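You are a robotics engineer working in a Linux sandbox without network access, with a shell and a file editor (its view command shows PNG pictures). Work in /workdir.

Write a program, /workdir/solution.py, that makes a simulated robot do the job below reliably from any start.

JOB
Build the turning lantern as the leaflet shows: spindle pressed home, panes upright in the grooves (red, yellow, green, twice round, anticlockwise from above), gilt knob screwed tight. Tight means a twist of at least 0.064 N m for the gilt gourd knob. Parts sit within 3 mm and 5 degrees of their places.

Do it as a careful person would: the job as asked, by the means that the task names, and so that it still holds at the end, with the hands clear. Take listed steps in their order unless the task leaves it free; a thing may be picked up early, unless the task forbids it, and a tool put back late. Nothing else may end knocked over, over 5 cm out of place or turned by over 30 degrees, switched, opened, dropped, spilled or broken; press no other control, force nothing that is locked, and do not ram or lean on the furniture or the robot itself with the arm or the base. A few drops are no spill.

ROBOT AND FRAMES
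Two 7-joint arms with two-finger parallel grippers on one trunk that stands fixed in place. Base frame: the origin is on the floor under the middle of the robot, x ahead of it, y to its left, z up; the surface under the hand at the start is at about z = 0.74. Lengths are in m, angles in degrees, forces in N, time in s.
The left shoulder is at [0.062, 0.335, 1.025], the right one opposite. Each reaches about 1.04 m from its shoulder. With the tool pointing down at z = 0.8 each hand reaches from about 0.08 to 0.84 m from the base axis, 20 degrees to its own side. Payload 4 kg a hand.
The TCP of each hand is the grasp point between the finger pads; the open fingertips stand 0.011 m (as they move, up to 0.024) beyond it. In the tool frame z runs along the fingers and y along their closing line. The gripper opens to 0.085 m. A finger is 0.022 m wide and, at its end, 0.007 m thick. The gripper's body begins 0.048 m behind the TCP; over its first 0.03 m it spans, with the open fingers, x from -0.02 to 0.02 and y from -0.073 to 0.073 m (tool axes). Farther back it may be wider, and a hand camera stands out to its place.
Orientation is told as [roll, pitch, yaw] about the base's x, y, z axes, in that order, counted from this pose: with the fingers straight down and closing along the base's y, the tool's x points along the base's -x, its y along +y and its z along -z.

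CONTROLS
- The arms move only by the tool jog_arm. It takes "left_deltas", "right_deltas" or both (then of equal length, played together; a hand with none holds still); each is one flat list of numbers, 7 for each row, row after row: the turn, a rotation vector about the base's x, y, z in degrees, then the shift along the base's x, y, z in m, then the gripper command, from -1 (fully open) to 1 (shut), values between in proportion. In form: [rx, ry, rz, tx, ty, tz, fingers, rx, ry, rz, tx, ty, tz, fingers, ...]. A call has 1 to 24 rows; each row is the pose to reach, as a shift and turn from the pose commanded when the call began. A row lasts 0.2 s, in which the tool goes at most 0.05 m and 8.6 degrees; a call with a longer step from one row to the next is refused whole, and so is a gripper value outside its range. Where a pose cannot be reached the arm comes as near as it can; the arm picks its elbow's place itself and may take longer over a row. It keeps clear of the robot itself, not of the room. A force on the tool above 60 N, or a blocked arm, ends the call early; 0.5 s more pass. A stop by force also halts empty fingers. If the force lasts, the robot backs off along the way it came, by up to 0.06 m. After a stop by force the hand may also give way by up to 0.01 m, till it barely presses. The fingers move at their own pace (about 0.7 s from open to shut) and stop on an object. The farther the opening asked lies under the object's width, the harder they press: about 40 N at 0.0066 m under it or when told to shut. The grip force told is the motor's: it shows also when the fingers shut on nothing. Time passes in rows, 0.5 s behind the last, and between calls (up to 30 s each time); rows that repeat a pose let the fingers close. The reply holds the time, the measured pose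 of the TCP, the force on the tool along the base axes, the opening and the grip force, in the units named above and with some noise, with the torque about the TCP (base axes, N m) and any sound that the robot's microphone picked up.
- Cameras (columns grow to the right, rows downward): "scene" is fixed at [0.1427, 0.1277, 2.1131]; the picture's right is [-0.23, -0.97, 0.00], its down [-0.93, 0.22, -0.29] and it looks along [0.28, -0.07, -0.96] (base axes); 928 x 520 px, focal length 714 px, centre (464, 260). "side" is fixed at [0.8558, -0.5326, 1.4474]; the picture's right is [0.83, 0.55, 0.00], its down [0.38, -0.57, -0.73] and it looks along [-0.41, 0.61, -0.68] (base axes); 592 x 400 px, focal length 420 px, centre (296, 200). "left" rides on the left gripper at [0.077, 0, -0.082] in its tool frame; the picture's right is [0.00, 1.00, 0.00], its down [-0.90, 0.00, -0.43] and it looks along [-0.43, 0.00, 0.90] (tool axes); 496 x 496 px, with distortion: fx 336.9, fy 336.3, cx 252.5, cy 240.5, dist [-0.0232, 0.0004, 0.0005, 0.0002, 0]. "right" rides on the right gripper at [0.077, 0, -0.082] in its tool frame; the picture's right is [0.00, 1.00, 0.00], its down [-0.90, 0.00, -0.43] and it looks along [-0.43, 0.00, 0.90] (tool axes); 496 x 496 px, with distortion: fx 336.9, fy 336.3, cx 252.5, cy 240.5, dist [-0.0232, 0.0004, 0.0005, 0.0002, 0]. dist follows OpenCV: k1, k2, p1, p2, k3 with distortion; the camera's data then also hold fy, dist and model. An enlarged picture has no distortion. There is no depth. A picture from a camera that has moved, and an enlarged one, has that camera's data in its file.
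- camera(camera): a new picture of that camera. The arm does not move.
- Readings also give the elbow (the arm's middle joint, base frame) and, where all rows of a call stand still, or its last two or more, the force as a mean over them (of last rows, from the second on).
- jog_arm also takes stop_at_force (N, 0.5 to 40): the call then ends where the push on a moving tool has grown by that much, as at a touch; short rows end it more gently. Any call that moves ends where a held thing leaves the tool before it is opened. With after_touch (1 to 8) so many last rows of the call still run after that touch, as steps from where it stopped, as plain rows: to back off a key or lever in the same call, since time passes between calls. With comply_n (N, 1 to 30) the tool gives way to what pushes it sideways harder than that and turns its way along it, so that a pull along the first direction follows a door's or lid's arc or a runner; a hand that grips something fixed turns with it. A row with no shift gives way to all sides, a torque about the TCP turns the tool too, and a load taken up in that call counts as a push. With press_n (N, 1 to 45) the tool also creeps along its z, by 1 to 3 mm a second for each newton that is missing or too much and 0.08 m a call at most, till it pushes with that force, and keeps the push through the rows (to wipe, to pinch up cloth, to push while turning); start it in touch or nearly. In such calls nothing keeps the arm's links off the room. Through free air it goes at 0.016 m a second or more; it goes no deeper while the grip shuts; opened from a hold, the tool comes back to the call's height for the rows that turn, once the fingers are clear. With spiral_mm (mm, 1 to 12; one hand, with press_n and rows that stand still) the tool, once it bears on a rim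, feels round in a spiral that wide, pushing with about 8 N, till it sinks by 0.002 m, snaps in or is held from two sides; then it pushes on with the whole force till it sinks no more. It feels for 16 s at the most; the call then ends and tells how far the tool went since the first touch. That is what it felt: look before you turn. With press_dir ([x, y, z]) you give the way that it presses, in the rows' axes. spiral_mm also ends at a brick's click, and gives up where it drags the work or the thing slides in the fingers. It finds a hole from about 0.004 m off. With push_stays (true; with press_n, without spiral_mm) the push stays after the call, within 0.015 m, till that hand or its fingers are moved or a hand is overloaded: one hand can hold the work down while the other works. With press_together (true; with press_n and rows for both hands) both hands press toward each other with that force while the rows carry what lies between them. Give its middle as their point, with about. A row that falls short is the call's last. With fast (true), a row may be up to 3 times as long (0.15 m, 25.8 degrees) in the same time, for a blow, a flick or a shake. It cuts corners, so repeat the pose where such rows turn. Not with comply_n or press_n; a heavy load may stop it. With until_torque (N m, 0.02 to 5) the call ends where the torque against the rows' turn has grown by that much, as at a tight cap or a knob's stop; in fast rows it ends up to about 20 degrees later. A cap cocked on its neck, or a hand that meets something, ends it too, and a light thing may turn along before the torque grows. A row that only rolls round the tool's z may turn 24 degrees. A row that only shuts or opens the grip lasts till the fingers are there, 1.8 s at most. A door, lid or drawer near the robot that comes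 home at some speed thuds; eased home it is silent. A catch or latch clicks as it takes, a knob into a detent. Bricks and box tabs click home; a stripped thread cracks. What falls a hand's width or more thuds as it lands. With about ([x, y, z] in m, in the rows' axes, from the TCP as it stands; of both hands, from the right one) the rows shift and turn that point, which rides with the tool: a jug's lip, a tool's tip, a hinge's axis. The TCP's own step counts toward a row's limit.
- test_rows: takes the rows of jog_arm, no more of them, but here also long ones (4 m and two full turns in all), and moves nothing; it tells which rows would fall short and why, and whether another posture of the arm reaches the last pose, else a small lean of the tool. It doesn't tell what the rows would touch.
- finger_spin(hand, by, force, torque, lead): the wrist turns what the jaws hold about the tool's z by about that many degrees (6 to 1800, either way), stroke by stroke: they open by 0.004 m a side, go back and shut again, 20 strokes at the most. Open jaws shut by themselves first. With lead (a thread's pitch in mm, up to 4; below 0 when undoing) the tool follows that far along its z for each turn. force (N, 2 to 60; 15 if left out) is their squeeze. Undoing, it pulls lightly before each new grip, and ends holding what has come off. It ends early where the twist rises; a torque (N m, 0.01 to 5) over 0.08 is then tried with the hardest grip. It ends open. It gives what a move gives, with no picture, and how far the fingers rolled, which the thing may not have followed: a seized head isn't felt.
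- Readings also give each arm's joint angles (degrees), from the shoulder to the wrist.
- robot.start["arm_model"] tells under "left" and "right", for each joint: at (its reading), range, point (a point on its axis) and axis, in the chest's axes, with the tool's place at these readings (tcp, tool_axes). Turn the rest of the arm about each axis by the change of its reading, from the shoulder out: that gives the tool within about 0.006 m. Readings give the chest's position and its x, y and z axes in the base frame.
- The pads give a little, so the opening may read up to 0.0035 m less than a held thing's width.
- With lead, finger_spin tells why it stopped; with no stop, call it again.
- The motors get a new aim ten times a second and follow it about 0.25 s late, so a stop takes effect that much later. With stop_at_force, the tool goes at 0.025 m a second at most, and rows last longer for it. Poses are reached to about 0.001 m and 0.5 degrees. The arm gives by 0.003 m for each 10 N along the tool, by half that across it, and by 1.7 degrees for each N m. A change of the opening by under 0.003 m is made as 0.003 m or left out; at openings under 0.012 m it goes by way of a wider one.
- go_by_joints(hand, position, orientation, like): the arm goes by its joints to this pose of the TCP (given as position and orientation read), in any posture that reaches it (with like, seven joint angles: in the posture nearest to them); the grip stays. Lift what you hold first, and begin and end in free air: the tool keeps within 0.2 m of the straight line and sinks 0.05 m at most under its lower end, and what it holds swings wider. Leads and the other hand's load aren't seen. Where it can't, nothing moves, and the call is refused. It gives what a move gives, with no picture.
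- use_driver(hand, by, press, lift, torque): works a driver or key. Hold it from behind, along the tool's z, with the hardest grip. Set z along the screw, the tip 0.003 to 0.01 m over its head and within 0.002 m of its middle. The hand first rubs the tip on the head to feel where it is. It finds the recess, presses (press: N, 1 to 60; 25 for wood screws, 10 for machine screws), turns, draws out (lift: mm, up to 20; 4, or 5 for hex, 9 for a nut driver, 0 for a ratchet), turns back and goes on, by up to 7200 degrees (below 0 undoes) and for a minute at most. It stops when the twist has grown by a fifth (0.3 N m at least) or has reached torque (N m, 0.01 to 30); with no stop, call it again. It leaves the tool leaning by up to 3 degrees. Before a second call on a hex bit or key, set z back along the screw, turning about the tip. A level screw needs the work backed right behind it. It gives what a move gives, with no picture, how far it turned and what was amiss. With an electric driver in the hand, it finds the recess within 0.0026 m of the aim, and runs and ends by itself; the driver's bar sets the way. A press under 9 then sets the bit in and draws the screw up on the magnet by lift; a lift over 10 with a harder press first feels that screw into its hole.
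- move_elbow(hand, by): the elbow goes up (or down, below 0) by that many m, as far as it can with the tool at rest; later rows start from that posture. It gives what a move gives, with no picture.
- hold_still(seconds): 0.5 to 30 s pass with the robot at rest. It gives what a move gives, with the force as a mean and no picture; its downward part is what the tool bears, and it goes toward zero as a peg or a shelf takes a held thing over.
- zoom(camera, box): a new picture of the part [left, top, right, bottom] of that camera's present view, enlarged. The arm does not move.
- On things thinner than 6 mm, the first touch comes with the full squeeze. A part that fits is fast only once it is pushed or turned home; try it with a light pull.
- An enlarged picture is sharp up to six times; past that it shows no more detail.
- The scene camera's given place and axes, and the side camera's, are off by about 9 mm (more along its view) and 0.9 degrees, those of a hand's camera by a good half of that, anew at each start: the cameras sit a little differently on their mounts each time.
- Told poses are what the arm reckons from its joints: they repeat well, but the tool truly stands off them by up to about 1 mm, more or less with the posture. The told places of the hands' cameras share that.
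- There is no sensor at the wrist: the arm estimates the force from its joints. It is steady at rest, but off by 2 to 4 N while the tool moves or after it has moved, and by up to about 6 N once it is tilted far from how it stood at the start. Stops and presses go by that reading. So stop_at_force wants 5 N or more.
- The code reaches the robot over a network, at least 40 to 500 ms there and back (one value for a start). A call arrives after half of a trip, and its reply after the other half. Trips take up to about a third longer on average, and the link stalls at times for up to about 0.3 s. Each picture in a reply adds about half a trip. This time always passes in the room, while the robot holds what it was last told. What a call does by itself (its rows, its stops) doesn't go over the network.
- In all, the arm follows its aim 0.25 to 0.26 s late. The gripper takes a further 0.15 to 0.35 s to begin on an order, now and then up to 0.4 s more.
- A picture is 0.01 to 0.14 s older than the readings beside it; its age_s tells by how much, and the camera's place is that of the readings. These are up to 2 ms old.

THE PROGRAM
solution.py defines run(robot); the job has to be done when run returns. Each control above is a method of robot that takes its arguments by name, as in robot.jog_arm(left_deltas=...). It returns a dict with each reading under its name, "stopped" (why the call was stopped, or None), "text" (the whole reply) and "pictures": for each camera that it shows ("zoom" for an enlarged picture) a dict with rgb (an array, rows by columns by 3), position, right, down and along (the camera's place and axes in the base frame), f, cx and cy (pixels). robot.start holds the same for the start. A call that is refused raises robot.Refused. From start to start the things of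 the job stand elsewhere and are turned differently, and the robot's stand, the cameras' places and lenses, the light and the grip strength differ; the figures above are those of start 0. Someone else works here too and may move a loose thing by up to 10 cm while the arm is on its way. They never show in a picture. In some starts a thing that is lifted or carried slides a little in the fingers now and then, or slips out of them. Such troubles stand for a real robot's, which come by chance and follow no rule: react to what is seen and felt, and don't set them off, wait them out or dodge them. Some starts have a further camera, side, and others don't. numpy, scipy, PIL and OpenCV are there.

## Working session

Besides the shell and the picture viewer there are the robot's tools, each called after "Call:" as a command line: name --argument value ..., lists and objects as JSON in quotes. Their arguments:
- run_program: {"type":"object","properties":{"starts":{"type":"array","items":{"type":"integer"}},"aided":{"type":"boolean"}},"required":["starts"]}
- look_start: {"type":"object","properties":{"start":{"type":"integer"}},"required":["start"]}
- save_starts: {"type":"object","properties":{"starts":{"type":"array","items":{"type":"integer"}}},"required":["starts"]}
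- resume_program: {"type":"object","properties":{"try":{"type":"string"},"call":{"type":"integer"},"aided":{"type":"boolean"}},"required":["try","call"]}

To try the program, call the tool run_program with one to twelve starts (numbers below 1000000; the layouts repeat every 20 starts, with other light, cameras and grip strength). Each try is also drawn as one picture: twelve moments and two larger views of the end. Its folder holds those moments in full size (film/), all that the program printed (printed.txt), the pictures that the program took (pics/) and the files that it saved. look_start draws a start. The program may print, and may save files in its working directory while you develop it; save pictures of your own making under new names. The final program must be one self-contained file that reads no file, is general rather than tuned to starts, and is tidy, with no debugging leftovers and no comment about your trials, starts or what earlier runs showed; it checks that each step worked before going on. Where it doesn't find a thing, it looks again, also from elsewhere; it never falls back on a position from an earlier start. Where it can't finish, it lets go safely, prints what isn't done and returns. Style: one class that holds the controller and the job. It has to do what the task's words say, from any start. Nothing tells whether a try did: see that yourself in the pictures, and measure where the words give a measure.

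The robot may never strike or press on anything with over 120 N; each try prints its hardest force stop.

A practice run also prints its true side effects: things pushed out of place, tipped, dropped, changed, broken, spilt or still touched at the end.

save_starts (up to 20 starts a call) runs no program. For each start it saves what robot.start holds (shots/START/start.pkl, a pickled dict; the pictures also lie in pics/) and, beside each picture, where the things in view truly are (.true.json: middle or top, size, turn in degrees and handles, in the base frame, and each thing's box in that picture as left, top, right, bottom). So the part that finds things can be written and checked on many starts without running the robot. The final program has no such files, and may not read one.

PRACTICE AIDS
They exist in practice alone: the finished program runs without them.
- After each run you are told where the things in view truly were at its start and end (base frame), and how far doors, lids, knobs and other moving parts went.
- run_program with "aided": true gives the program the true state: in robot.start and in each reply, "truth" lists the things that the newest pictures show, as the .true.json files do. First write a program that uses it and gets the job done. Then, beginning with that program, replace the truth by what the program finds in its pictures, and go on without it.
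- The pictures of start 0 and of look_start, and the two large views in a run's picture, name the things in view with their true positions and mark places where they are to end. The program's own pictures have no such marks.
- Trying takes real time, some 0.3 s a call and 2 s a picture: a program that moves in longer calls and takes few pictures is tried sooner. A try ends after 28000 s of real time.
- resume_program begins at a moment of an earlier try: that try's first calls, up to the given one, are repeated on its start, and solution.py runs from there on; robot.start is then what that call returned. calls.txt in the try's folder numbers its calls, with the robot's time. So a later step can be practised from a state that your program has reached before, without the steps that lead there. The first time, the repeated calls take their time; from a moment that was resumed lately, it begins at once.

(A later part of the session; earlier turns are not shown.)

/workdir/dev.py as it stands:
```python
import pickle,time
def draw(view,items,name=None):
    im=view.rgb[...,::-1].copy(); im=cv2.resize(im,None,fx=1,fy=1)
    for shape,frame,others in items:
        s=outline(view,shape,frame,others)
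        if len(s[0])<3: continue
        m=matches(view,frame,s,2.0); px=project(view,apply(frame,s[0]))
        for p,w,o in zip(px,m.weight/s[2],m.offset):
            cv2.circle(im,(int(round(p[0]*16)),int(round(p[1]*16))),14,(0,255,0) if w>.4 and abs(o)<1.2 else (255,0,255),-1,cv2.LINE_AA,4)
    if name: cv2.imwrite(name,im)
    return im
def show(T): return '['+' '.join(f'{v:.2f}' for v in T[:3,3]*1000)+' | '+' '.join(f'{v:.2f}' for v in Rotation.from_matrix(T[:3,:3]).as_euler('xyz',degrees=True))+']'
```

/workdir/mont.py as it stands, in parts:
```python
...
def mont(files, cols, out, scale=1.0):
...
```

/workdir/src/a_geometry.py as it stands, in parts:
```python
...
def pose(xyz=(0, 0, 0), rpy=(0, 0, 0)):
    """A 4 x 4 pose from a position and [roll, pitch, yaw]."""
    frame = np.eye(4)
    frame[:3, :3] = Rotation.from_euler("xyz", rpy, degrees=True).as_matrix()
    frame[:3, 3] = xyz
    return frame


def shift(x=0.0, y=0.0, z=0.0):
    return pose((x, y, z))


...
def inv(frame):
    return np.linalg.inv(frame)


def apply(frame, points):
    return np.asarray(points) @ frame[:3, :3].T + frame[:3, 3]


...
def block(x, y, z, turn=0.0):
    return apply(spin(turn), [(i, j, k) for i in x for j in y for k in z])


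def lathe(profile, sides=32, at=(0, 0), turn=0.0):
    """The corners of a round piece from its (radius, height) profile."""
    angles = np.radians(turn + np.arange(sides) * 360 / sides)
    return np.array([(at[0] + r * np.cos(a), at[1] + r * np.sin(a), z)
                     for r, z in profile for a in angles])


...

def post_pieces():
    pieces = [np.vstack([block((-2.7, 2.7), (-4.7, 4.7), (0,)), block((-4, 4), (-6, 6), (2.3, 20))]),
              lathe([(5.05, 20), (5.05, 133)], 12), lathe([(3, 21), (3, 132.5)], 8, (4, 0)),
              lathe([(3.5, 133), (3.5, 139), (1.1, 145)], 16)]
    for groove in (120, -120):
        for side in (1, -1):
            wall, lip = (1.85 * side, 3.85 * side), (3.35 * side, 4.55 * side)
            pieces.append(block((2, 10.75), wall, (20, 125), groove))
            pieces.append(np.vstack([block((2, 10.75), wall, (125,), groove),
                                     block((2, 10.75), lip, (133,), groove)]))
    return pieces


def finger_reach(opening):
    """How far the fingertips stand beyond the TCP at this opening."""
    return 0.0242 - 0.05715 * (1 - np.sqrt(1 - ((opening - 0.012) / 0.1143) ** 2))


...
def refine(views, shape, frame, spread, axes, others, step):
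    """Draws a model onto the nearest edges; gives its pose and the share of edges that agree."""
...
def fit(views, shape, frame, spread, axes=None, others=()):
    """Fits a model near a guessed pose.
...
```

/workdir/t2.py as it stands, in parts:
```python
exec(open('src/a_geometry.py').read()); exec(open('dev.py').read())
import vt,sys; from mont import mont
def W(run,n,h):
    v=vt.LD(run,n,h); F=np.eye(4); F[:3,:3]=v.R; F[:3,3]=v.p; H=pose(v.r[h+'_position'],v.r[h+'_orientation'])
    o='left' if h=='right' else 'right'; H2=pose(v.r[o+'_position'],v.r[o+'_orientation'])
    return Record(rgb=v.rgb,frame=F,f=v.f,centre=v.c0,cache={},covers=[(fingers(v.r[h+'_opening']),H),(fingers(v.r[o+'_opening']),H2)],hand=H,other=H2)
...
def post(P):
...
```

View /workdir/v/a.png

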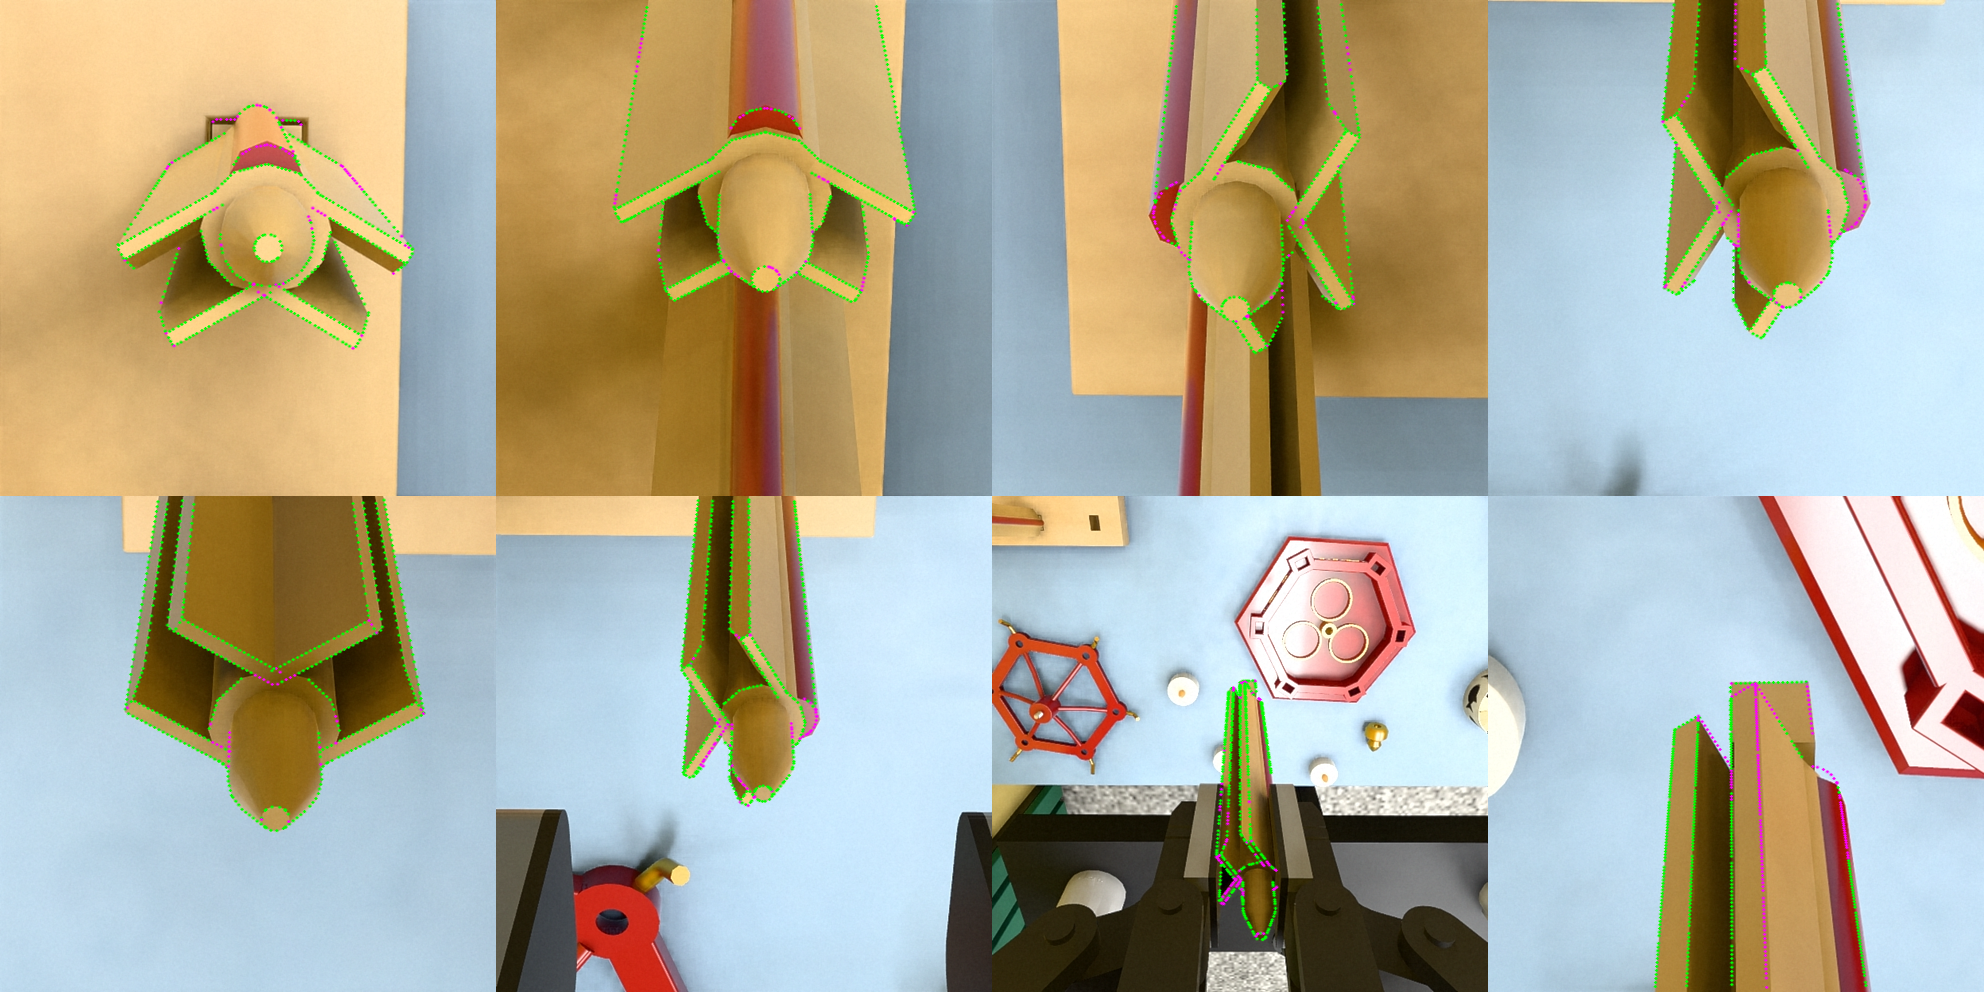

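View /workdir/v/b.png

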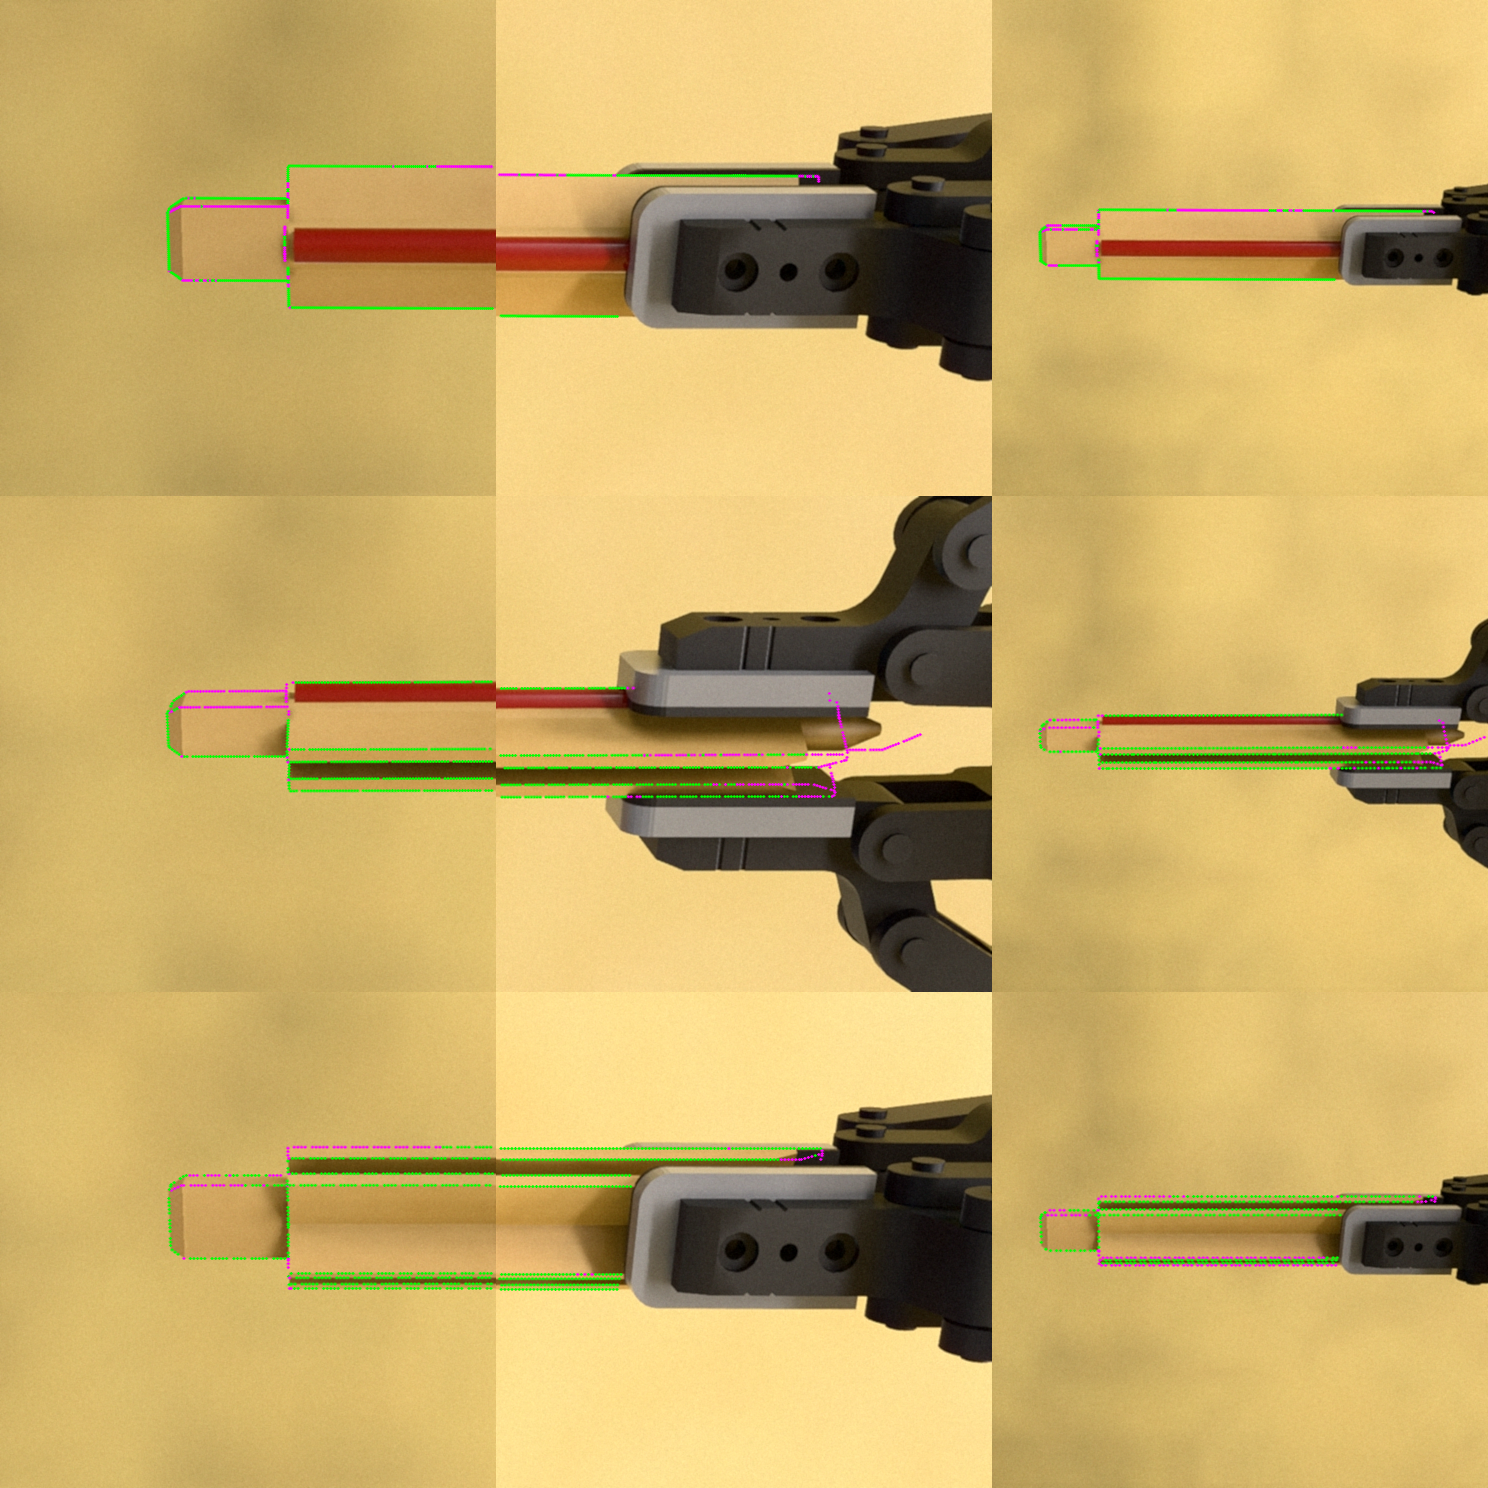

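```bash
cd /workdir; python3 -c "
import json
for t in json.load(open('shots/0/pics/000_scene.true.json'))[:16] if isinstance(json.load(open('shots/0/pics/000_scene.true.json')),list) else json.load(open('shots/0/pics/000_scene.true.json')).items(): print(t)
" | cut -c1-300 | head -20
cat > t3.py <<'E'
exec(open('t2.py').read().split("if __name__")[0])
P,_=pickle.load(open('post_fit.pkl','rb')); P.update(b0=20.6,th=20)
d=3
for k in ('b1','pc','pt','fz','top','ctop'): P[k]-=d
def post2(P): return post(dict(P,lw=P['w'],ctop=P['top']))
def rel(v,H):
    B=inv(H); return Record(rgb=v.rgb,frame=B@v.frame,f=v.f,centre=v.centre,cache={},covers=[(s,B@T) for s,T in v.covers])
G=[[W('003','post%d'%k,'left') for k in range(5)]+[W('004','pre','left')]]
vs=[W('004',n+str(k),'right') for k in range(3) for n in ('pfoot','ptop')]; G.append([rel(v,v.other) for v in vs])
vs=[W('004',n,'left') for n in ('held1','held0')]; G.append([rel(v,v.hand) for v in vs])
T0=[pose((.583,.2445,.746),(0,0,-90.2)),pose((-.0005,.002,-.126),(0,0,90)),pose((0,.002,-.126),(0,0,90))]
M=post2(P); D=[]
for vs,T in zip(G,T0):
    for v in vs:
        ax=v.frame.copy(); ax[:3,3]=apply(T,[0,0,.1])
        f=fit([v],M,T,(2.5,2.5,0,0,0,.5),ax); print(show(f.pose),'%.2f'%f.support); D.append([v,f.pose,len(D)])
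# joint: per-view sideways offsets free, distance tied to the group's pose
def score(P,upd=False):
    M=post2(P); s=0
    for d in D:
        ax=d[0].frame.copy(); ax[:3,3]=apply(d[1],[0,0,.1])
        f=refine([d[0]],M,d[1],np.array([.003,.003,0,.3,.3,.5]),ax,(),np.zeros(6)); s+=f.support
        if upd: d[1]=f.pose
    return s/len(D)
best=score(P,True)
for sweep,scale in enumerate((2,1,1,.5)):
    for k,st in dict(L=.4,S=.005,w=.1,g=.1,e=.15,lg=.1,fz=1,core=.1,bx=.2,br=.15,b0=.5,b1=.4,pr=.08,pc=.6,pt=.4,ptr=.1,th=.3,top=.3,tx=.08,ty=.08,ch=.15,chh=.3).items():
        for sg in (1,-1):
            moved=False
            while True:
                Q=dict(P)
                if k=='L':
                    for j in ('b1','pc','pt','fz','top'): Q[j]+=sg*st*scale
                elif k=='S':
                    for j in ('w','g','e','lg','core','bx','br','pr'): Q[j]*=1+sg*st*scale
                else: Q[k]+=sg*st*scale
                s=score(Q)
                if s<=best+2e-4: break
                P=Q; best=score(P,True); moved=True
            if moved: break
    print(best,{k:round(v,2) for k,v in P.items()},flush=True)
M=post2(P); ims=[]; pickle.dump(P,open('post_fit2.pkl','wb'))
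for v,T,_ in D: print(show(T),show(T@shift(0,0,.135))); ims+=[draw(v,[(M,T,())])]
mont(ims[4:],5,'v/a.png',.8)
E
time timeout 560 python3 t3.py
```

```text
('time_s', 0.0)
('things', [{'name': 'lantern base', 'centre': [0.482, 0.007, 0.758], 'size': [0.204, 0.177, 0.036], 'yaw': -93.0, 'tilt': 0, 'foot_top_z': [0.74, 0.776], 'box': [434, 250, 536, 345]}, {'name': 'battery tea light', 'centre': [0.292, -0.008, 0.757], 'size': [0.036, 0.036, 0.035], 'yaw': -157.0, 'tilt
[583.66 244.27 745.98 | 0.00 -0.00 -90.19] 0.47
[583.12 244.17 745.84 | -0.06 -0.00 -90.33] 0.43
[583.54 243.97 746.26 | -0.00 -0.06 -90.08] 0.49
[583.09 243.97 745.96 | 0.00 -0.05 -90.31] 0.48
[583.46 244.45 746.02 | -0.03 0.00 -90.14] 0.51
[583.50 244.25 745.76 | -0.00 0.05 -90.09] 0.67
[0.48 1.53 -126.42 | -0.18 0.08 90.00] 0.50
[0.45 1.54 -126.02 | -0.29 0.14 90.00] 0.66
[-0.38 2.25 -126.66 | -0.01 -0.03 90.00] 0.63
[-0.40 2.22 -126.45 | 0.04 0.08 90.00] 0.67
[-0.30 1.90 -126.34 | -0.14 0.07 90.00] 0.67
[-0.19 1.85 -126.18 | -0.31 0.15 90.00] 0.79
[-0.30 1.65 -126.14 | 0.00 0.37 90.77] 0.75
[-0.31 1.53 -126.15 | 0.00 0.37 90.77] 0.61
0.7297310928722543 {'tx': 4.0, 'ty': 6.04, 'ch': 1.3, 'chh': 3.5, 'th': 20, 'core': 5.15, 'bx': 3.6, 'br': 3, 'b0': 21.6, 'b1': 132.7, 'pr': 3.5, 'pc': 141.8, 'pt': 148.0, 'ptr': 1.0, 'g': 1.85, 'w': 4.55, 'e': 10.9, 'fz': 129.2, 'top': 133.2, 'lg': 3.35, 'lw': 4.55, 'ctop': 130}
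0.7392487489214201 {'tx': 4.08, 'ty': 6.04, 'ch': 1.45, 'chh': 2.9, 'th': 20, 'core': 5.15, 'bx': 3.6, 'br': 3, 'b0': 22.6, 'b1': 131.1, 'pr': 3.5, 'pc': 141.8, 'pt': 148.0, 'ptr': 1.0, 'g': 1.85, 'w': 4.55, 'e': 10.9, 'fz': 129.2, 'top': 133.2, 'lg': 3.35, 'lw': 4.55, 'ctop': 130}
0.7392487489214201 {'tx': 4.08, 'ty': 6.04, 'ch': 1.45, 'chh': 2.9, 'th': 20, 'core': 5.15, 'bx': 3.6, 'br': 3, 'b0': 22.6, 'b1': 131.1, 'pr': 3.5, 'pc': 141.8, 'pt': 148.0, 'ptr': 1.0, 'g': 1.85, 'w': 4.55, 'e': 10.9, 'fz': 129.2, 'top': 133.2, 'lg': 3.35, 'lw': 4.55, 'ctop': 130}
0.7392487489214201 {'tx': 4.08, 'ty': 6.04, 'ch': 1.45, 'chh': 2.9, 'th': 20, 'core': 5.15, 'bx': 3.6, 'br': 3, 'b0': 22.6, 'b1': 131.1, 'pr': 3.5, 'pc': 141.8, 'pt': 148.0, 'ptr': 1.0, 'g': 1.85, 'w': 4.55, 'e': 10.9, 'fz': 129.2, 'top': 133.2, 'lg': 3.35, 'lw': 4.55, 'ctop': 130}
[584.08 244.32 745.95 | 0.18 0.17 -90.23] [583.65 243.91 880.95 | 0.18 0.17 -90.23]
[583.75 242.87 745.29 | 0.16 -0.08 -90.26] [583.39 243.07 880.29 | 0.16 -0.08 -90.26]
[582.30 243.94 745.64 | 0.03 -0.06 -90.28] [582.23 244.09 880.64 | 0.03 -0.06 -90.28]
[584.81 244.71 745.26 | 0.17 0.23 -90.15] [584.42 244.16 880.25 | 0.17 0.23 -90.15]
[583.11 245.64 745.43 | -0.10 -0.02 -90.29] [583.35 245.68 880.43 | -0.10 -0.02 -90.29]
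[585.04 244.40 745.07 | 0.07 0.13 -90.27] [584.88 244.08 880.07 | 0.07 0.13 -90.27]
[0.89 2.99 -126.35 | -0.58 -0.67 88.18] [-0.53 1.44 8.63 | -0.58 -0.67 88.18]
[0.27 1.73 -125.09 | -0.22 0.03 87.77] [-0.26 1.83 9.91 | -0.22 0.03 87.77]
[-1.11 2.45 -126.68 | 0.41 -0.13 90.17] [-0.15 2.14 8.31 | 0.41 -0.13 90.17]
[-0.06 2.08 -129.67 | -0.18 0.15 89.93] [-0.47 2.43 5.33 | -0.18 0.15 89.93]
[-0.56 0.50 -126.37 | 0.01 0.87 89.22] [-0.51 2.54 8.62 | 0.01 0.87 89.22]
[0.01 1.51 -129.32 | -0.38 0.31 89.24] [-0.87 2.25 5.67 | -0.38 0.31 89.24]
[0.10 1.35 -126.95 | -1.21 0.50 90.25] [-2.76 2.52 8.01 | -1.21 0.50 90.25]
[-0.18 1.55 -126.15 | -0.07 0.45 91.49] [-0.36 2.62 8.85 | -0.07 0.45 91.49]
real	0m51.950s
user	0m52.850s
sys	0m0.404s
```

View /workdir/v/a.png

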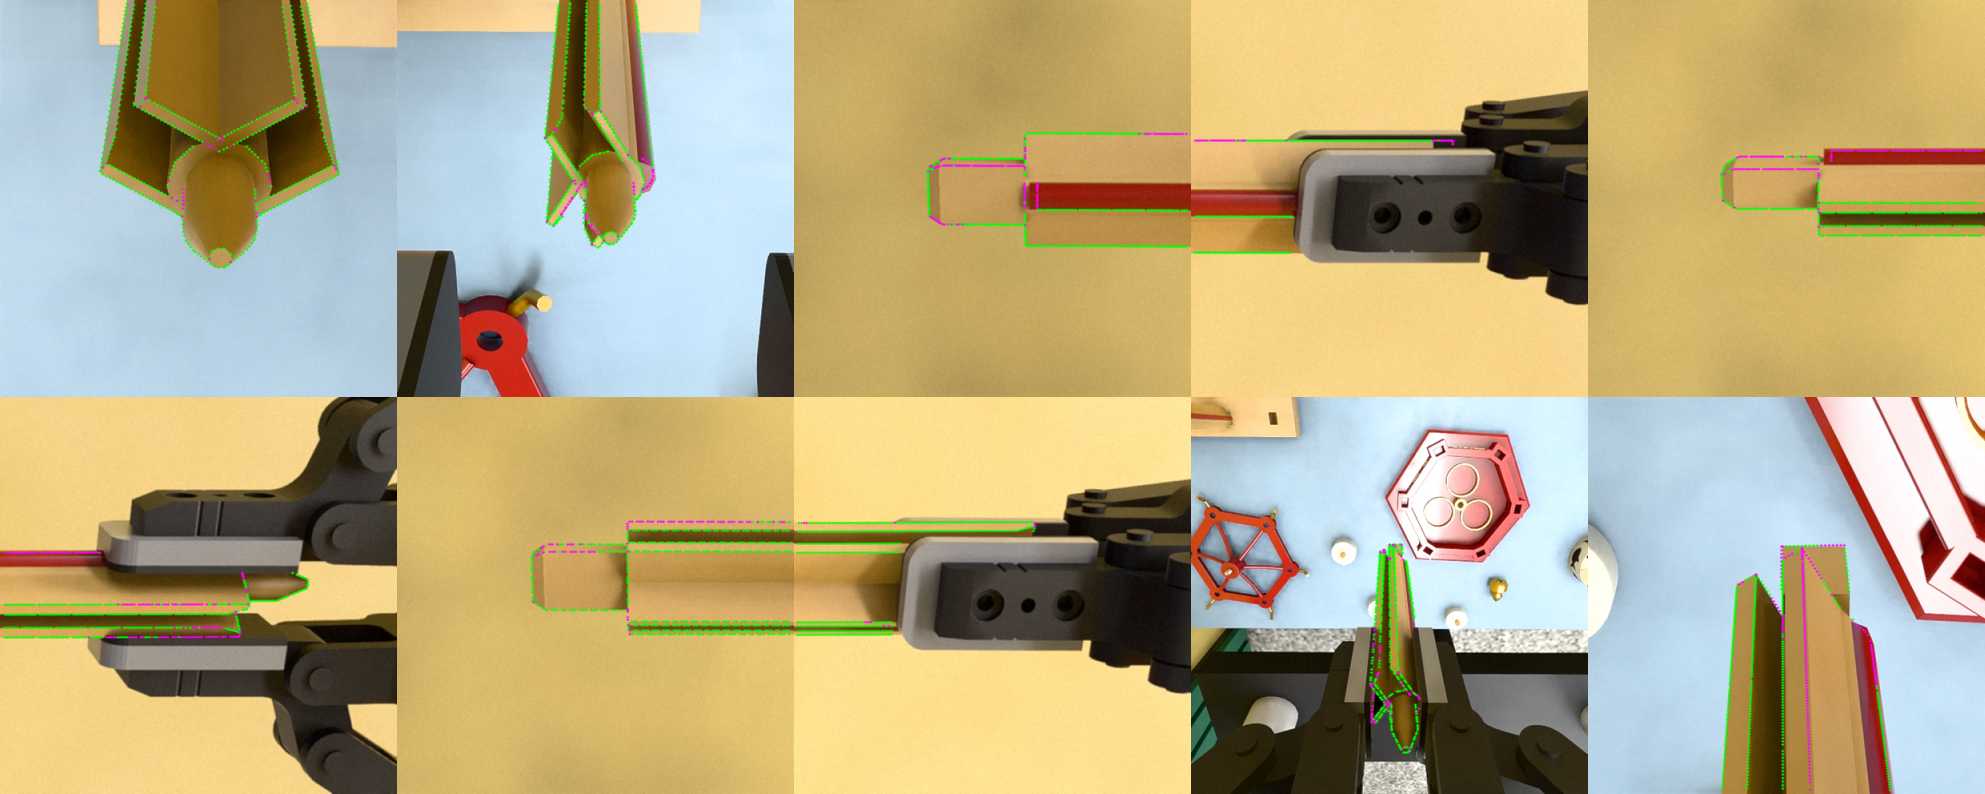

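```bash
cd /workdir; sed -i "s/^d=3/P.update(g=1.9,w=4.66,e=11.15,lg=3.43,core=5.28,bx=3.7,br=3.05,pr=3.59,tx=4.05,ty=6.05,ch=1.4,chh=2.4)\nd=2.9/; s/dict(L=.4,S=.005,/dict(S=.004,/; s/b0=.5,//; s/top=.3,//; s/enumerate((2,1,1,.5))/enumerate((1,.5,.5))/" t3.py; sed -i 's/f=fit(\[v\],M,T,(2.5,2.5,0,0,0,.5),ax)/f=fit([v],M,T,(1.5,1.5,0,0,0,.5),ax)/' t3.py; timeout 560 python3 t3.py
```

```text
[583.63 244.20 745.97 | 0.00 -0.00 -90.19] 0.61
[583.54 244.18 745.84 | 0.06 0.00 -90.07] 0.70
[583.44 244.01 746.22 | -0.00 -0.02 -90.15] 0.70
[583.26 244.29 745.87 | -0.00 0.08 -90.04] 0.69
[583.28 244.48 746.01 | -0.04 0.00 -90.12] 0.77
[583.44 244.19 745.79 | -0.00 0.06 -90.07] 0.79
[0.47 1.54 -126.44 | -0.17 0.08 90.00] 0.55
[0.93 1.31 -126.21 | -0.64 0.31 89.99] 0.66
[-0.35 2.32 -126.66 | 0.05 0.10 90.00] 0.75
[-0.24 2.55 -126.54 | -0.02 -0.03 90.00] 0.78
[-0.32 1.91 -126.35 | -0.22 0.11 90.00] 0.68
[-0.60 2.05 -126.38 | -0.02 0.01 90.00] 0.74
[-0.30 1.77 -126.14 | 0.00 0.35 90.72] 0.74
[0.00 1.73 -126.00 | 0.00 0.44 90.90] 0.68
0.7609505251175915 {'tx': 4.13, 'ty': 5.97, 'ch': 1.1, 'chh': 2.4, 'th': 20, 'core': 5.26, 'bx': 3.69, 'br': 3.04, 'b0': 20.6, 'b1': 129.6, 'pr': 3.58, 'pc': 138.7, 'pt': 145.3, 'ptr': 1.0, 'g': 1.99, 'w': 4.64, 'e': 11.11, 'fz': 126.1, 'top': 130.1, 'lg': 3.42, 'lw': 4.55, 'ctop': 130.1}
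0.7734152322500227 {'tx': 4.05, 'ty': 5.97, 'ch': 1.1, 'chh': 2.4, 'th': 20, 'core': 5.26, 'bx': 3.69, 'br': 3.04, 'b0': 20.6, 'b1': 129.4, 'pr': 3.58, 'pc': 139.0, 'pt': 145.3, 'ptr': 1.0, 'g': 1.94, 'w': 4.64, 'e': 11.11, 'fz': 125.6, 'top': 130.1, 'lg': 3.37, 'lw': 4.55, 'ctop': 130.1}
0.77391963805036 {'tx': 4.05, 'ty': 5.97, 'ch': 1.1, 'chh': 2.4, 'th': 20, 'core': 5.26, 'bx': 3.69, 'br': 3.04, 'b0': 20.6, 'b1': 129.2, 'pr': 3.58, 'pc': 139.0, 'pt': 145.3, 'ptr': 1.0, 'g': 1.94, 'w': 4.64, 'e': 11.11, 'fz': 125.6, 'top': 130.1, 'lg': 3.37, 'lw': 4.55, 'ctop': 130.1}
[584.06 244.44 745.98 | 0.19 0.10 -90.21] [583.61 244.20 880.97 | 0.19 0.10 -90.21]
[583.72 244.29 745.85 | 0.15 0.05 -90.25] [583.36 244.16 880.85 | 0.15 0.05 -90.25]
[583.97 243.89 746.26 | 0.26 -0.08 -90.28] [583.36 244.08 881.25 | 0.26 -0.08 -90.28]
[583.13 244.54 745.88 | -0.06 0.19 -90.21] [583.28 244.09 880.88 | -0.06 0.19 -90.21]
[583.14 244.15 746.03 | -0.10 -0.16 -90.28] [583.38 244.53 881.03 | -0.10 -0.16 -90.28]
[583.22 244.33 745.79 | -0.12 0.12 -90.23] [583.50 244.05 880.79 | -0.12 0.12 -90.23]
[0.61 1.70 -126.39 | -0.34 0.02 88.85] [-0.19 1.77 8.61 | -0.34 0.02 88.85]
[1.18 1.18 -126.17 | -0.75 0.35 88.85] [-0.58 2.05 8.81 | -0.75 0.35 88.85]
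[-0.26 2.33 -126.64 | 0.02 0.14 90.71] [-0.22 2.66 8.36 | 0.02 0.14 90.71]
[-0.42 2.64 -126.62 | 0.10 -0.06 90.60] [-0.18 2.50 8.38 | 0.10 -0.06 90.60]
[-0.14 2.60 -126.34 | -0.38 -0.26 90.34] [-1.02 1.98 8.66 | -0.38 -0.26 90.34]
[-0.66 2.32 -126.45 | -0.04 -0.12 90.77] [-0.75 2.03 8.55 | -0.04 -0.12 90.77]
[0.10 1.41 -126.13 | -0.22 0.53 90.28] [-0.42 2.65 8.86 | -0.22 0.53 90.28]
[0.32 1.61 -126.62 | -0.93 0.60 91.14] [-1.89 2.99 8.35 | -0.93 0.60 91.14]
```

View /workdir/v/a.png

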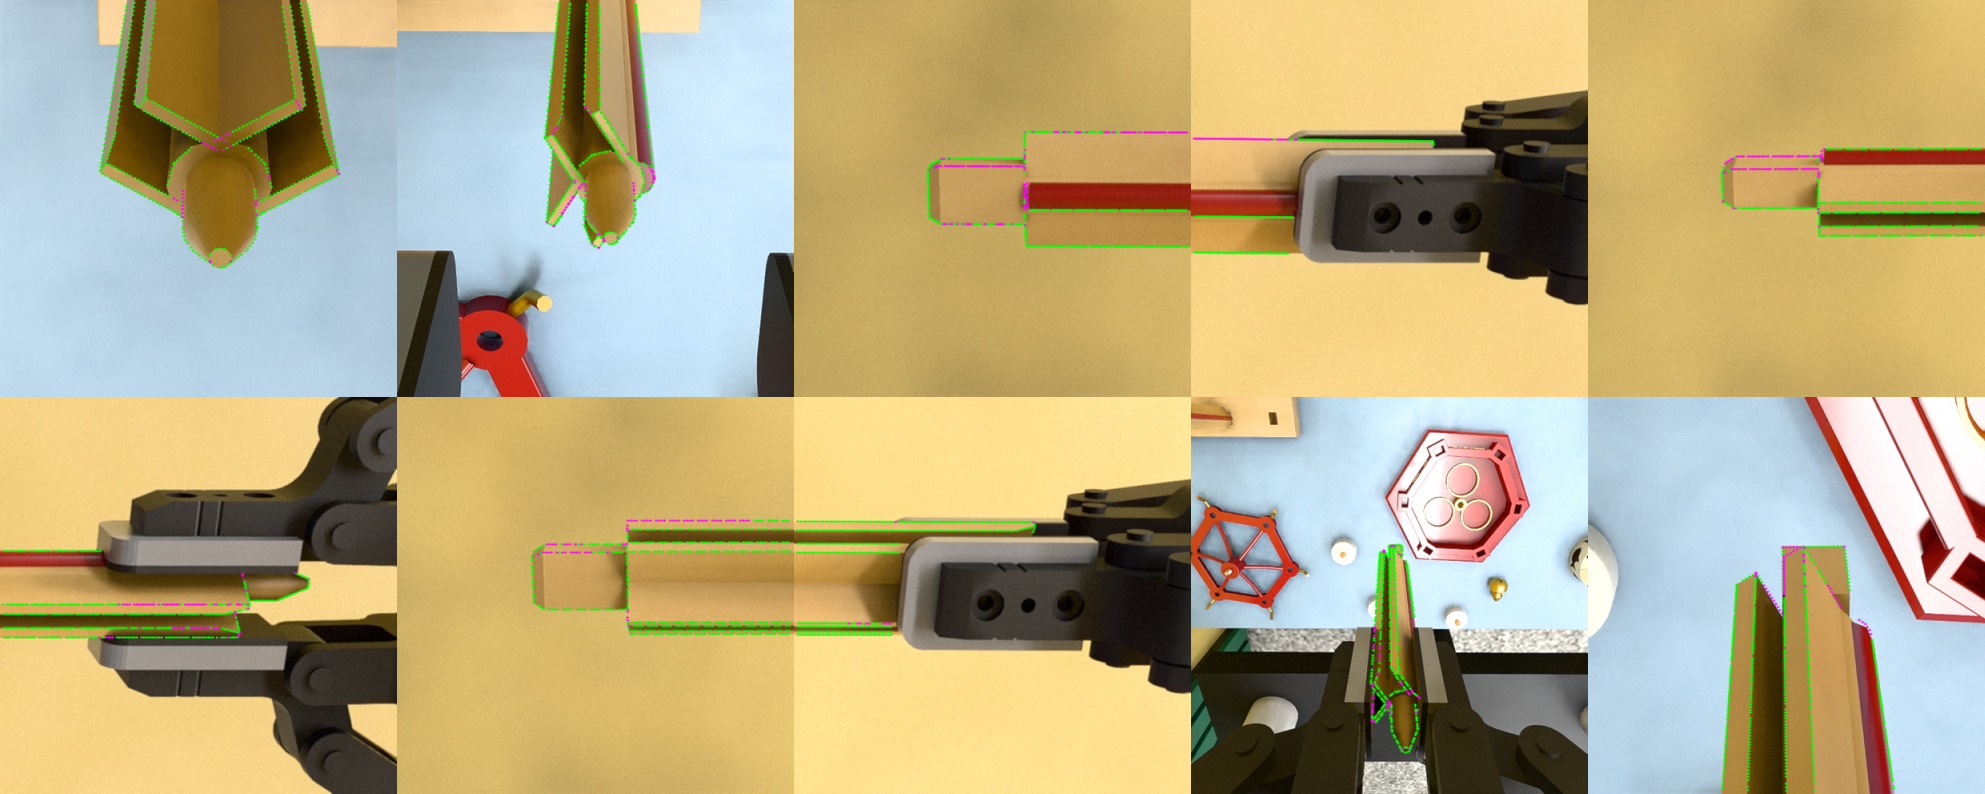

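```bash
cd /workdir; python3 - <<'E'
s=open('src/a_geometry.py').read()
old=s[s.index('def post_pieces'):s.index('def finger_reach')]
new='''def post_pieces():
    """Tenon, core, red bead, pin and the four fins that form the grooves."""
    pieces = [np.vstack([block((-2.8, 2.8), (-4.8, 4.8), (0,)), block((-4, 4), (-6, 6), (2.4, 20))]),
              lathe([(5.25, 20), (5.25, 130)], 12), lathe([(3, 20.6), (3, 129.4)], 16, (3.7, 0)),
              lathe([(3.6, 130), (3.6, 139), (1, 145.1)], 16)]
    for groove in (120, -120):
        for side in (1, -1):
            pieces.append(np.vstack([block((2, 11.1), (1.92 * side, 4.65 * side), (20, 125.8), groove),
                                     block((2, 11.1), (3.4 * side, 4.65 * side), (130,), groove)]))
    return pieces


'''
open('src/a_geometry.py','w').write(s.replace(old,new))
import pickle,numpy as np
for k in range(20):
    s=pickle.load(open(f'shots/{k}/start.pkl','rb'))
    print(k,*[f"{s[h+'_position']} {s[h+'_orientation']} {[round(j) for j in s[h+'_joint angles']]}" for h in('left','right')])
print(s.keys()); print(s['arm_model'])
E
grep -n "right" runs/004_start0/printed.txt | head -12 | cut -c1-250; cat runs/002_start0/solution.py | head -60; grep -i -A6 "fall short\|test_rows" runs/002_start0/printed.txt | head -50 | cut -c1-400
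```

```text
0 [0.4541, 0.0742, 1.0631] [0.0, -0.1, 0.0] [20, 24, -20, 75, 8, 83, 140] [0.5143, -0.3743, 0.9947] [0.0, 0.0, -0.1] [38, 37, 75, 89, -36, 81, -140]
1 [0.536, 0.0881, 0.9983] [-0.1, 0.1, 0.2] [13, 36, -26, 69, 15, 78, 142] [0.5476, -0.4263, 1.0252] [0.0, -0.1, -0.1] [25, 38, 68, 77, -35, 87, -140]
2 [0.4483, 0.1027, 1.0406] [0.0, 0.0, 0.0] [9, 23, -31, 82, 12, 78, 139] [0.418, -0.1916, 1.0788] [0.1, 0.0, 0.0] [-23, 18, -59, 88, 16, 83, 143]
3 [0.5311, 0.1166, 0.9848] [0.0, 0.0, 0.0] [6, 35, -33, 75, 19, 75, 141] [0.4854, -0.2443, 1.0524] [0.0, -0.1, -0.1] [-28, 30, -65, 83, 27, 84, 143]
4 [0.4364, 0.1437, 1.08] [0.0, 0.0, -0.3] [-2, 20, -41, 82, 13, 84, 142] [0.4789, -0.2566, 1.061] [0.1, 0.0, -0.1] [-34, 34, -77, 83, 33, 88, 139]
5 [0.4518, 0.5957, 1.0928] [-0.1, 0.0, 0.0] [-13, 24, 34, 71, -13, 89, -134] [0.4697, -0.2736, 1.0047] [0.1, -0.1, -0.1] [-39, 40, -83, 93, 40, 83, 133]
6 [0.5271, 0.133, 1.0011] [0.0, -0.1, 0.0] [2, 33, -36, 75, 20, 77, 142] [0.5049, -0.2836, 1.0549] [0.0, -0.1, 0.0] [-32, 32, -64, 80, 28, 85, 149]
7 [0.5374, 0.08, 1.024] [0.0, -0.1, -0.1] [13, 36, -29, 65, 17, 83, 141] [0.5286, -0.4123, 1.0007] [0.0, -0.1, 0.0] [24, 32, 55, 84, -26, 78, -146]
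8 [0.4479, 0.1041, 1.0636] [0.0, 0.0, 0.0] [14, 21, -24, 79, 8, 82, 142] [0.542, -0.429, 1.0416] [-0.1, -0.1, 0.0] [25, 36, 68, 76, -34, 89, -140]
9 [0.4385, 0.1372, 1.0713] [0.0, 0.0, -0.1] [6, 18, -30, 82, 9, 82, 144] [0.4322, -0.3299, 1.0524] [0.0, -0.1, -0.1] [122, -42, 78, 97, 41, 93, 134]
10 [0.5059, 0.1981, 1.0106] [0.0, 0.0, 0.0] [-14, 31, -49, 83, 23, 77, 143] [0.4916, -0.2311, 1.0069] [0.0, -0.1, -0.1] [-25, 33, -62, 88, 29, 77, 140]
11 [0.4201, 0.1883, 1.0758] [-0.2, -0.1, 0.0] [-28, 25, -73, 88, 24, 85, 134] [0.5196, -0.1599, 1.0077] [0.0, 0.0, -0.1] [-3, 32, -40, 78, 20, 77, 143]
12 [0.5416, 0.0468, 1.0629] [0.0, 0.0, 0.0] [21, 37, -21, 53, 12, 92, 142] [0.5807, -0.5159, 0.9895] [0.0, 0.0, 0.0] [5, 41, 50, 68, -31, 84, -139]
13 [0.4938, 0.2273, 1.0434] [0.1, 0.0, 0.0] [-26, 35, -70, 82, 32, 86, 138] [0.517, -0.1665, 1.0094] [0.0, 0.0, 0.1] [-5, 31, -41, 79, 20, 77, 144]
14 [0.5032, 0.2064, 1.0086] [0.0, -0.1, 0.0] [-11, 28, -42, 84, 19, 75, 148] [0.4448, -0.1163, 1.0474] [0.0, 0.0, -0.1] [7, 22, -32, 83, 11, 79, 140]
15 [0.4492, 0.0992, 1.0394] [0.0, 0.0, 0.0] [14, 22, -25, 82, 10, 78, 141] [0.4513, -0.3023, 1.0667] [0.1, 0.0, -0.1] [-46, 34, -86, 88, 34, 89, 141]
16 [0.4465, 0.6038, 1.0723] [-0.1, 0.0, 0.0] [-13, 24, 36, 74, -14, 86, -132] [0.452, -0.3014, 1.0683] [0.0, 0.0, 0.0] [-46, 34, -86, 88, 34, 89, 141]
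17 [0.5327, 0.1092, 1.0277] [0.0, -0.1, -0.1] [8, 34, -32, 68, 17, 82, 142] [0.5234, -0.4018, 1.0484] [-0.1, -0.2, -0.3] [27, 30, 60, 80, -25, 85, -149]
18 [0.5382, 0.0753, 0.9934] [-0.1, 0.0, 0.0] [10, 38, -34, 68, 21, 80, 137] [0.4447, -0.3134, 1.0567] [-0.1, -0.1, -0.3] [-49, 36, -90, 91, 36, 89, 139]
19 [0.4373, 0.1416, 1.0721] [0.0, 0.1, -0.1] [5, 18, -30, 83, 9, 82, 145] [0.4974, -0.2185, 1.0039] [0.0, 0.0, -0.1] [-21, 32, -57, 86, 28, 77, 141]
dict_keys(['stopped', 'text', 'time_s', 'left_position', 'left_orientation', 'left_wrist_force', 'left_ft_torque', 'left_opening', 'left_gripper_force', 'left_joint angles', 'left_elbow', 'right_position', 'right_orientation', 'right_wrist_force', 'right_ft_torque', 'right_opening', 'right_gripper_force', 'right_joint angles', 'right_elbow', 'chest position', 'chest axes', 'pictures', 'arm_model'])
{'left': {'at': [5.0, 17.86, -29.8, 82.84, 8.83, 81.67, 145.21], 'range': [[-175.0, 175.0], [-126.0, 126.0], [-175.0, 175.0], [2.0, 145.0], [-175.0, 175.0], [-117.0, 117.0], [-175.0, 175.0]], 'point': [[0.06, 0.33, -0.1284], [0.0605, 0.3354, 0.0], [0.1253, 0.3361, 0.2002], [0.1861, 0.3252, 0.4014], [0.3518, 0.202, 0.3721], [0.4376, 0.1419, 0.3567], [0.4374, 0.1417, 0.1892]], 'axis': [[0.0, 0.0, -1.0], [0.0871, 0.9962, 0.0], [0.3056, -0.0267, 0.9518], [0.5468, 0.8232, -0.1525], [0.8115, -0.566, -0.1455], [0.572, 0.8203, -0.0007], [-0.0009, -0.0002, -1.0]], 'slides': [False, False, False, False, False, False, False], 'tcp': [0.4372, 0.1417, 0.0472], 'tool_axes': [[-1.0, 0.0018, 0.0009], [0.0018, 1.0, -0.0002], [-0.0009, -0.0002, -1.0]]}, 'right': {'at': [-20.69, 32.3, -57.29, 86.2, 27.55, 76.59, 140.99], 'range': [[-175.0, 175.0], [-126.0, 126.0], [-175.0, 175.0], [2.0, 145.0], [-175.0, 175.0], [-117.0, 117.0], [-175.0, 175.0]], 'point':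 [[0.06, -0.33, -0.1284], [0.0581, -0.335, 0.0], [0.161, -0.3807, 0.1778], [0.2632, -0.4156, 0.3585], [0.4178, -0.2833, 0.313], [0.4978, -0.2184, 0.2884], [0.4977, -0.2183, 0.121]], 'axis': [[0.0, 0.0, 1.0], [0.3534, 0.9355, 0.0], [-0.4999, 0.1888, -0.8452], [-0.4743, 0.7569, 0.4496], [-0.7562, -0.6118, 0.2321], [-0.629, 0.7774, -0.0002], [0.0, 0.0003, 1.0]], 'slides': [False, False, False, False, False, False, False], 'tcp': [0.4977, -0.2183, -0.0211], 'tool_axes': [[-1.0, 0.0006, 0.0], [0.0006, 1.0, -0.0003], [0.0, -0.0003, -1.0]]}}
2:right 5.8 p[0.4449, 0.0503, 0.9485] o[-0.1, 0.1, 44.9] F[-0.7, -2.0, -0.9] T[0.17, -0.15, 0.07] w0.0851 g0.0 j[75.2, 46.3, 62.2, 75.8, -40.3, 81.0, -150.0] None
3:right 8.4 p[0.4451, -0.1102, 0.9492] o[0.1, -0.1, 45.0] F[0.3, 0.2, -0.6] T[-0.05, 0.17, 0.17] w0.0851 g0.0 j[71.0, 35.3, 66.5, 96.9, -34.2, 70.9, -131.5] None
4:right 12.6 p[0.5154, -0.0266, 0.8677] o[-0.3, -15.0, 135.1] F[-0.4, -1.9, -0.2] T[0.2, 0.02, 0.21] w0.0851 g0.0 j[41.8, 46.9, 30.9, 76.5, -37.4, 72.7, -48.0] None
5:right 15.7 p[0.4518, 0.0371, 0.8706] o[0.4, 30.2, 135.2] F[0.4, -0.8, -1.7] T[0.0, -0.15, 0.11] w0.0851 g0.1 j[86.9, 54.8, 54.4, 81.4, -13.1, 61.5, -85.8] None
6:right 19.9 p[0.5993, 0.0441, 0.9483] o[0.0, -0.3, -135.2] F[-0.7, -0.7, -0.5] T[-0.06, -0.06, 0.1] w0.0851 g0.1 j[38.7, 54.8, 13.9, 37.4, -11.3, 89.0, 14.5] None
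7:right 22.5 p[0.4381, 0.0442, 0.9487] o[0.0, 0.1, -135.1] F[0.3, -0.5, -0.4] T[0.09, 0.03, 0.17] w0.0851 g0.1 j[53.0, 34.6, 14.7, 77.2, -8.9, 69.2, 7.2] None
8:right 25.5 p[0.5002, 0.0563, 0.8658] o[25.1, -0.1, 179.9] F[0.9, -0.2, 0.4] T[0.21, 0.02, 0.0] w0.0851 g0.0 j[58.2, 63.8, 29.3, 41.4, -7.3, 95.4, -39.9] None
9:right 28.6 p[0.5001, -0.0426, 0.8654] o[-25.0, 0.2, -179.7] F[-0.6, -1.0, -0.5] T[0.09, -0.01, -0.02] w0.0851 g0.1 j[21.3, 35.4, 2.8, 99.6, -38.5, 43.1, 9.4] None
10:right 32.6 p[0.4493, -0.1, 1.0004] o[0.0, 0.0, 89.9] F[-0.2, 0.1, -0.4] T[-0.07, -0.2, 0.06] w0.0851 g0.1 j[61.0, 25.8, 46.1, 89.0, -19.1, 73.4, -102.4] None
11:right 34.9 p[0.3348, -0.0675, 0.8582] o[0.0, 0.0, 89.9] F[0.2, 0.0, -1.1] T[0.28, 0.13, 0.06] w0.0851 g0.1 j[72.5, 28.3, 39.9, 115.9, -25.7, 44.7, -107.3] None
12:right 37.9 p[0.3826, -0.114, 0.8523] o[-0.2, -30.0, 130.0] F[-0.6, 0.0, 0.7] T[-0.04, -0.05, 0.17] w0.0851 g0.1 j[15.4, 34.9, 3.7, 107.7, -34.3, 57.7, -38.2] None
13:right 41.5 p[0.3104, -0.0579, 0.8558] o[-0.1, 19.9, 179.9] F[0.9, -1.7, -1.2] T[0.21, -0.09, 0.26] w0.0851 g0.1 j[80.6, 21.5, 24.1, 129.6, 22.9, 21.6, -79.5] None
import numpy as np, cv2, json
from scipy.spatial.transform import Rotation as Rot
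R0=np.diag([-1.,1.,-1.])
def rot(rpy): return Rot.from_euler('xyz',rpy,degrees=True).as_matrix()@R0
class Arm:
    def __init__(s,robot):
        s.r=robot; s.last=robot.start; s.grip={'left':-1,'right':-1}
    def pose(s,h): return np.array(s.last[h+'_position']),rot(s.last[h+'_orientation'])
    def call(s,name,**k):
        r=getattr(s.r,name)(**k)
        if 'left_position' in r: s.last=r
        return r
    def move(s,h,p,rpy=None,grip=None,step=.04,**k):
        for it in range(5):
            p0,Rc=s.pose(h)
            rv=np.zeros(3) if rpy is None else Rot.from_matrix(rot(rpy)@Rc.T).as_rotvec(degrees=True)
            d=np.array(p)-p0
            n=max(1,int(np.ceil(max(np.linalg.norm(d)/step,np.linalg.norm(rv)/8))))
            if grip is not None: s.grip[h]=grip
            rows=[]
            for i in range(1,min(n,23)+1): rows+=list(rv*i/n)+list(d*i/n)+[s.grip[h]]
            rows+=rows[-7:]
            r=s.call('jog_arm',**{h+'_deltas':[float(x) for x in rows]},**k)
            if n<=23 or r['stopped']: break
        return r
def run(robot):
    a=Arm(robot)
    r=a.move('left',[0.45,0.5,1.06],[0,0,0]); print(r['text']); print(r.keys(), r['pictures'].keys())
    print(json.dumps(r.get('truth'))[:6000])
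    for box in ([340,25,460,115],[455,25,575,115],[345,95,465,200],[455,95,575,200]):
        r=a.call('zoom',camera='scene',box=box); print(r['text'], r['pictures']['zoom']['rgb'].shape)
    r=a.move('left',[0.62,0.03,1.02],[0,-20,0]); print(r['text'])
    r=a.call('camera',camera='left')
    for box in ([0,0,250,250],[246,0,496,250],[0,200,250,450],[246,200,496,450]):
        r=a.call('zoom',camera='left',box=box); print(r['text'], {k:(v.shape if k=='rgb' else v) for k,v in r['pictures']['zoom'].items()})
    r=a.move('left',[0.482,0.007,0.90],[0,0,0]); print(r['text'])
    r=a.call('zoom',camera='left',box=[100,20,400,320])
    r=a.move('left',[0.61,0.33,0.96],[0,0,0]); print(r['text'])
    r=a.call('zoom',camera='left',box=[100,20,400,320])
    r=a.move('left',[0.38,0.33,0.90],[0,0,0]); print(r['text'])
    r=a.call('zoom',camera='left',box=[100,20,400,320])
    print(json.dumps(r.get('truth'))[:6000])
```

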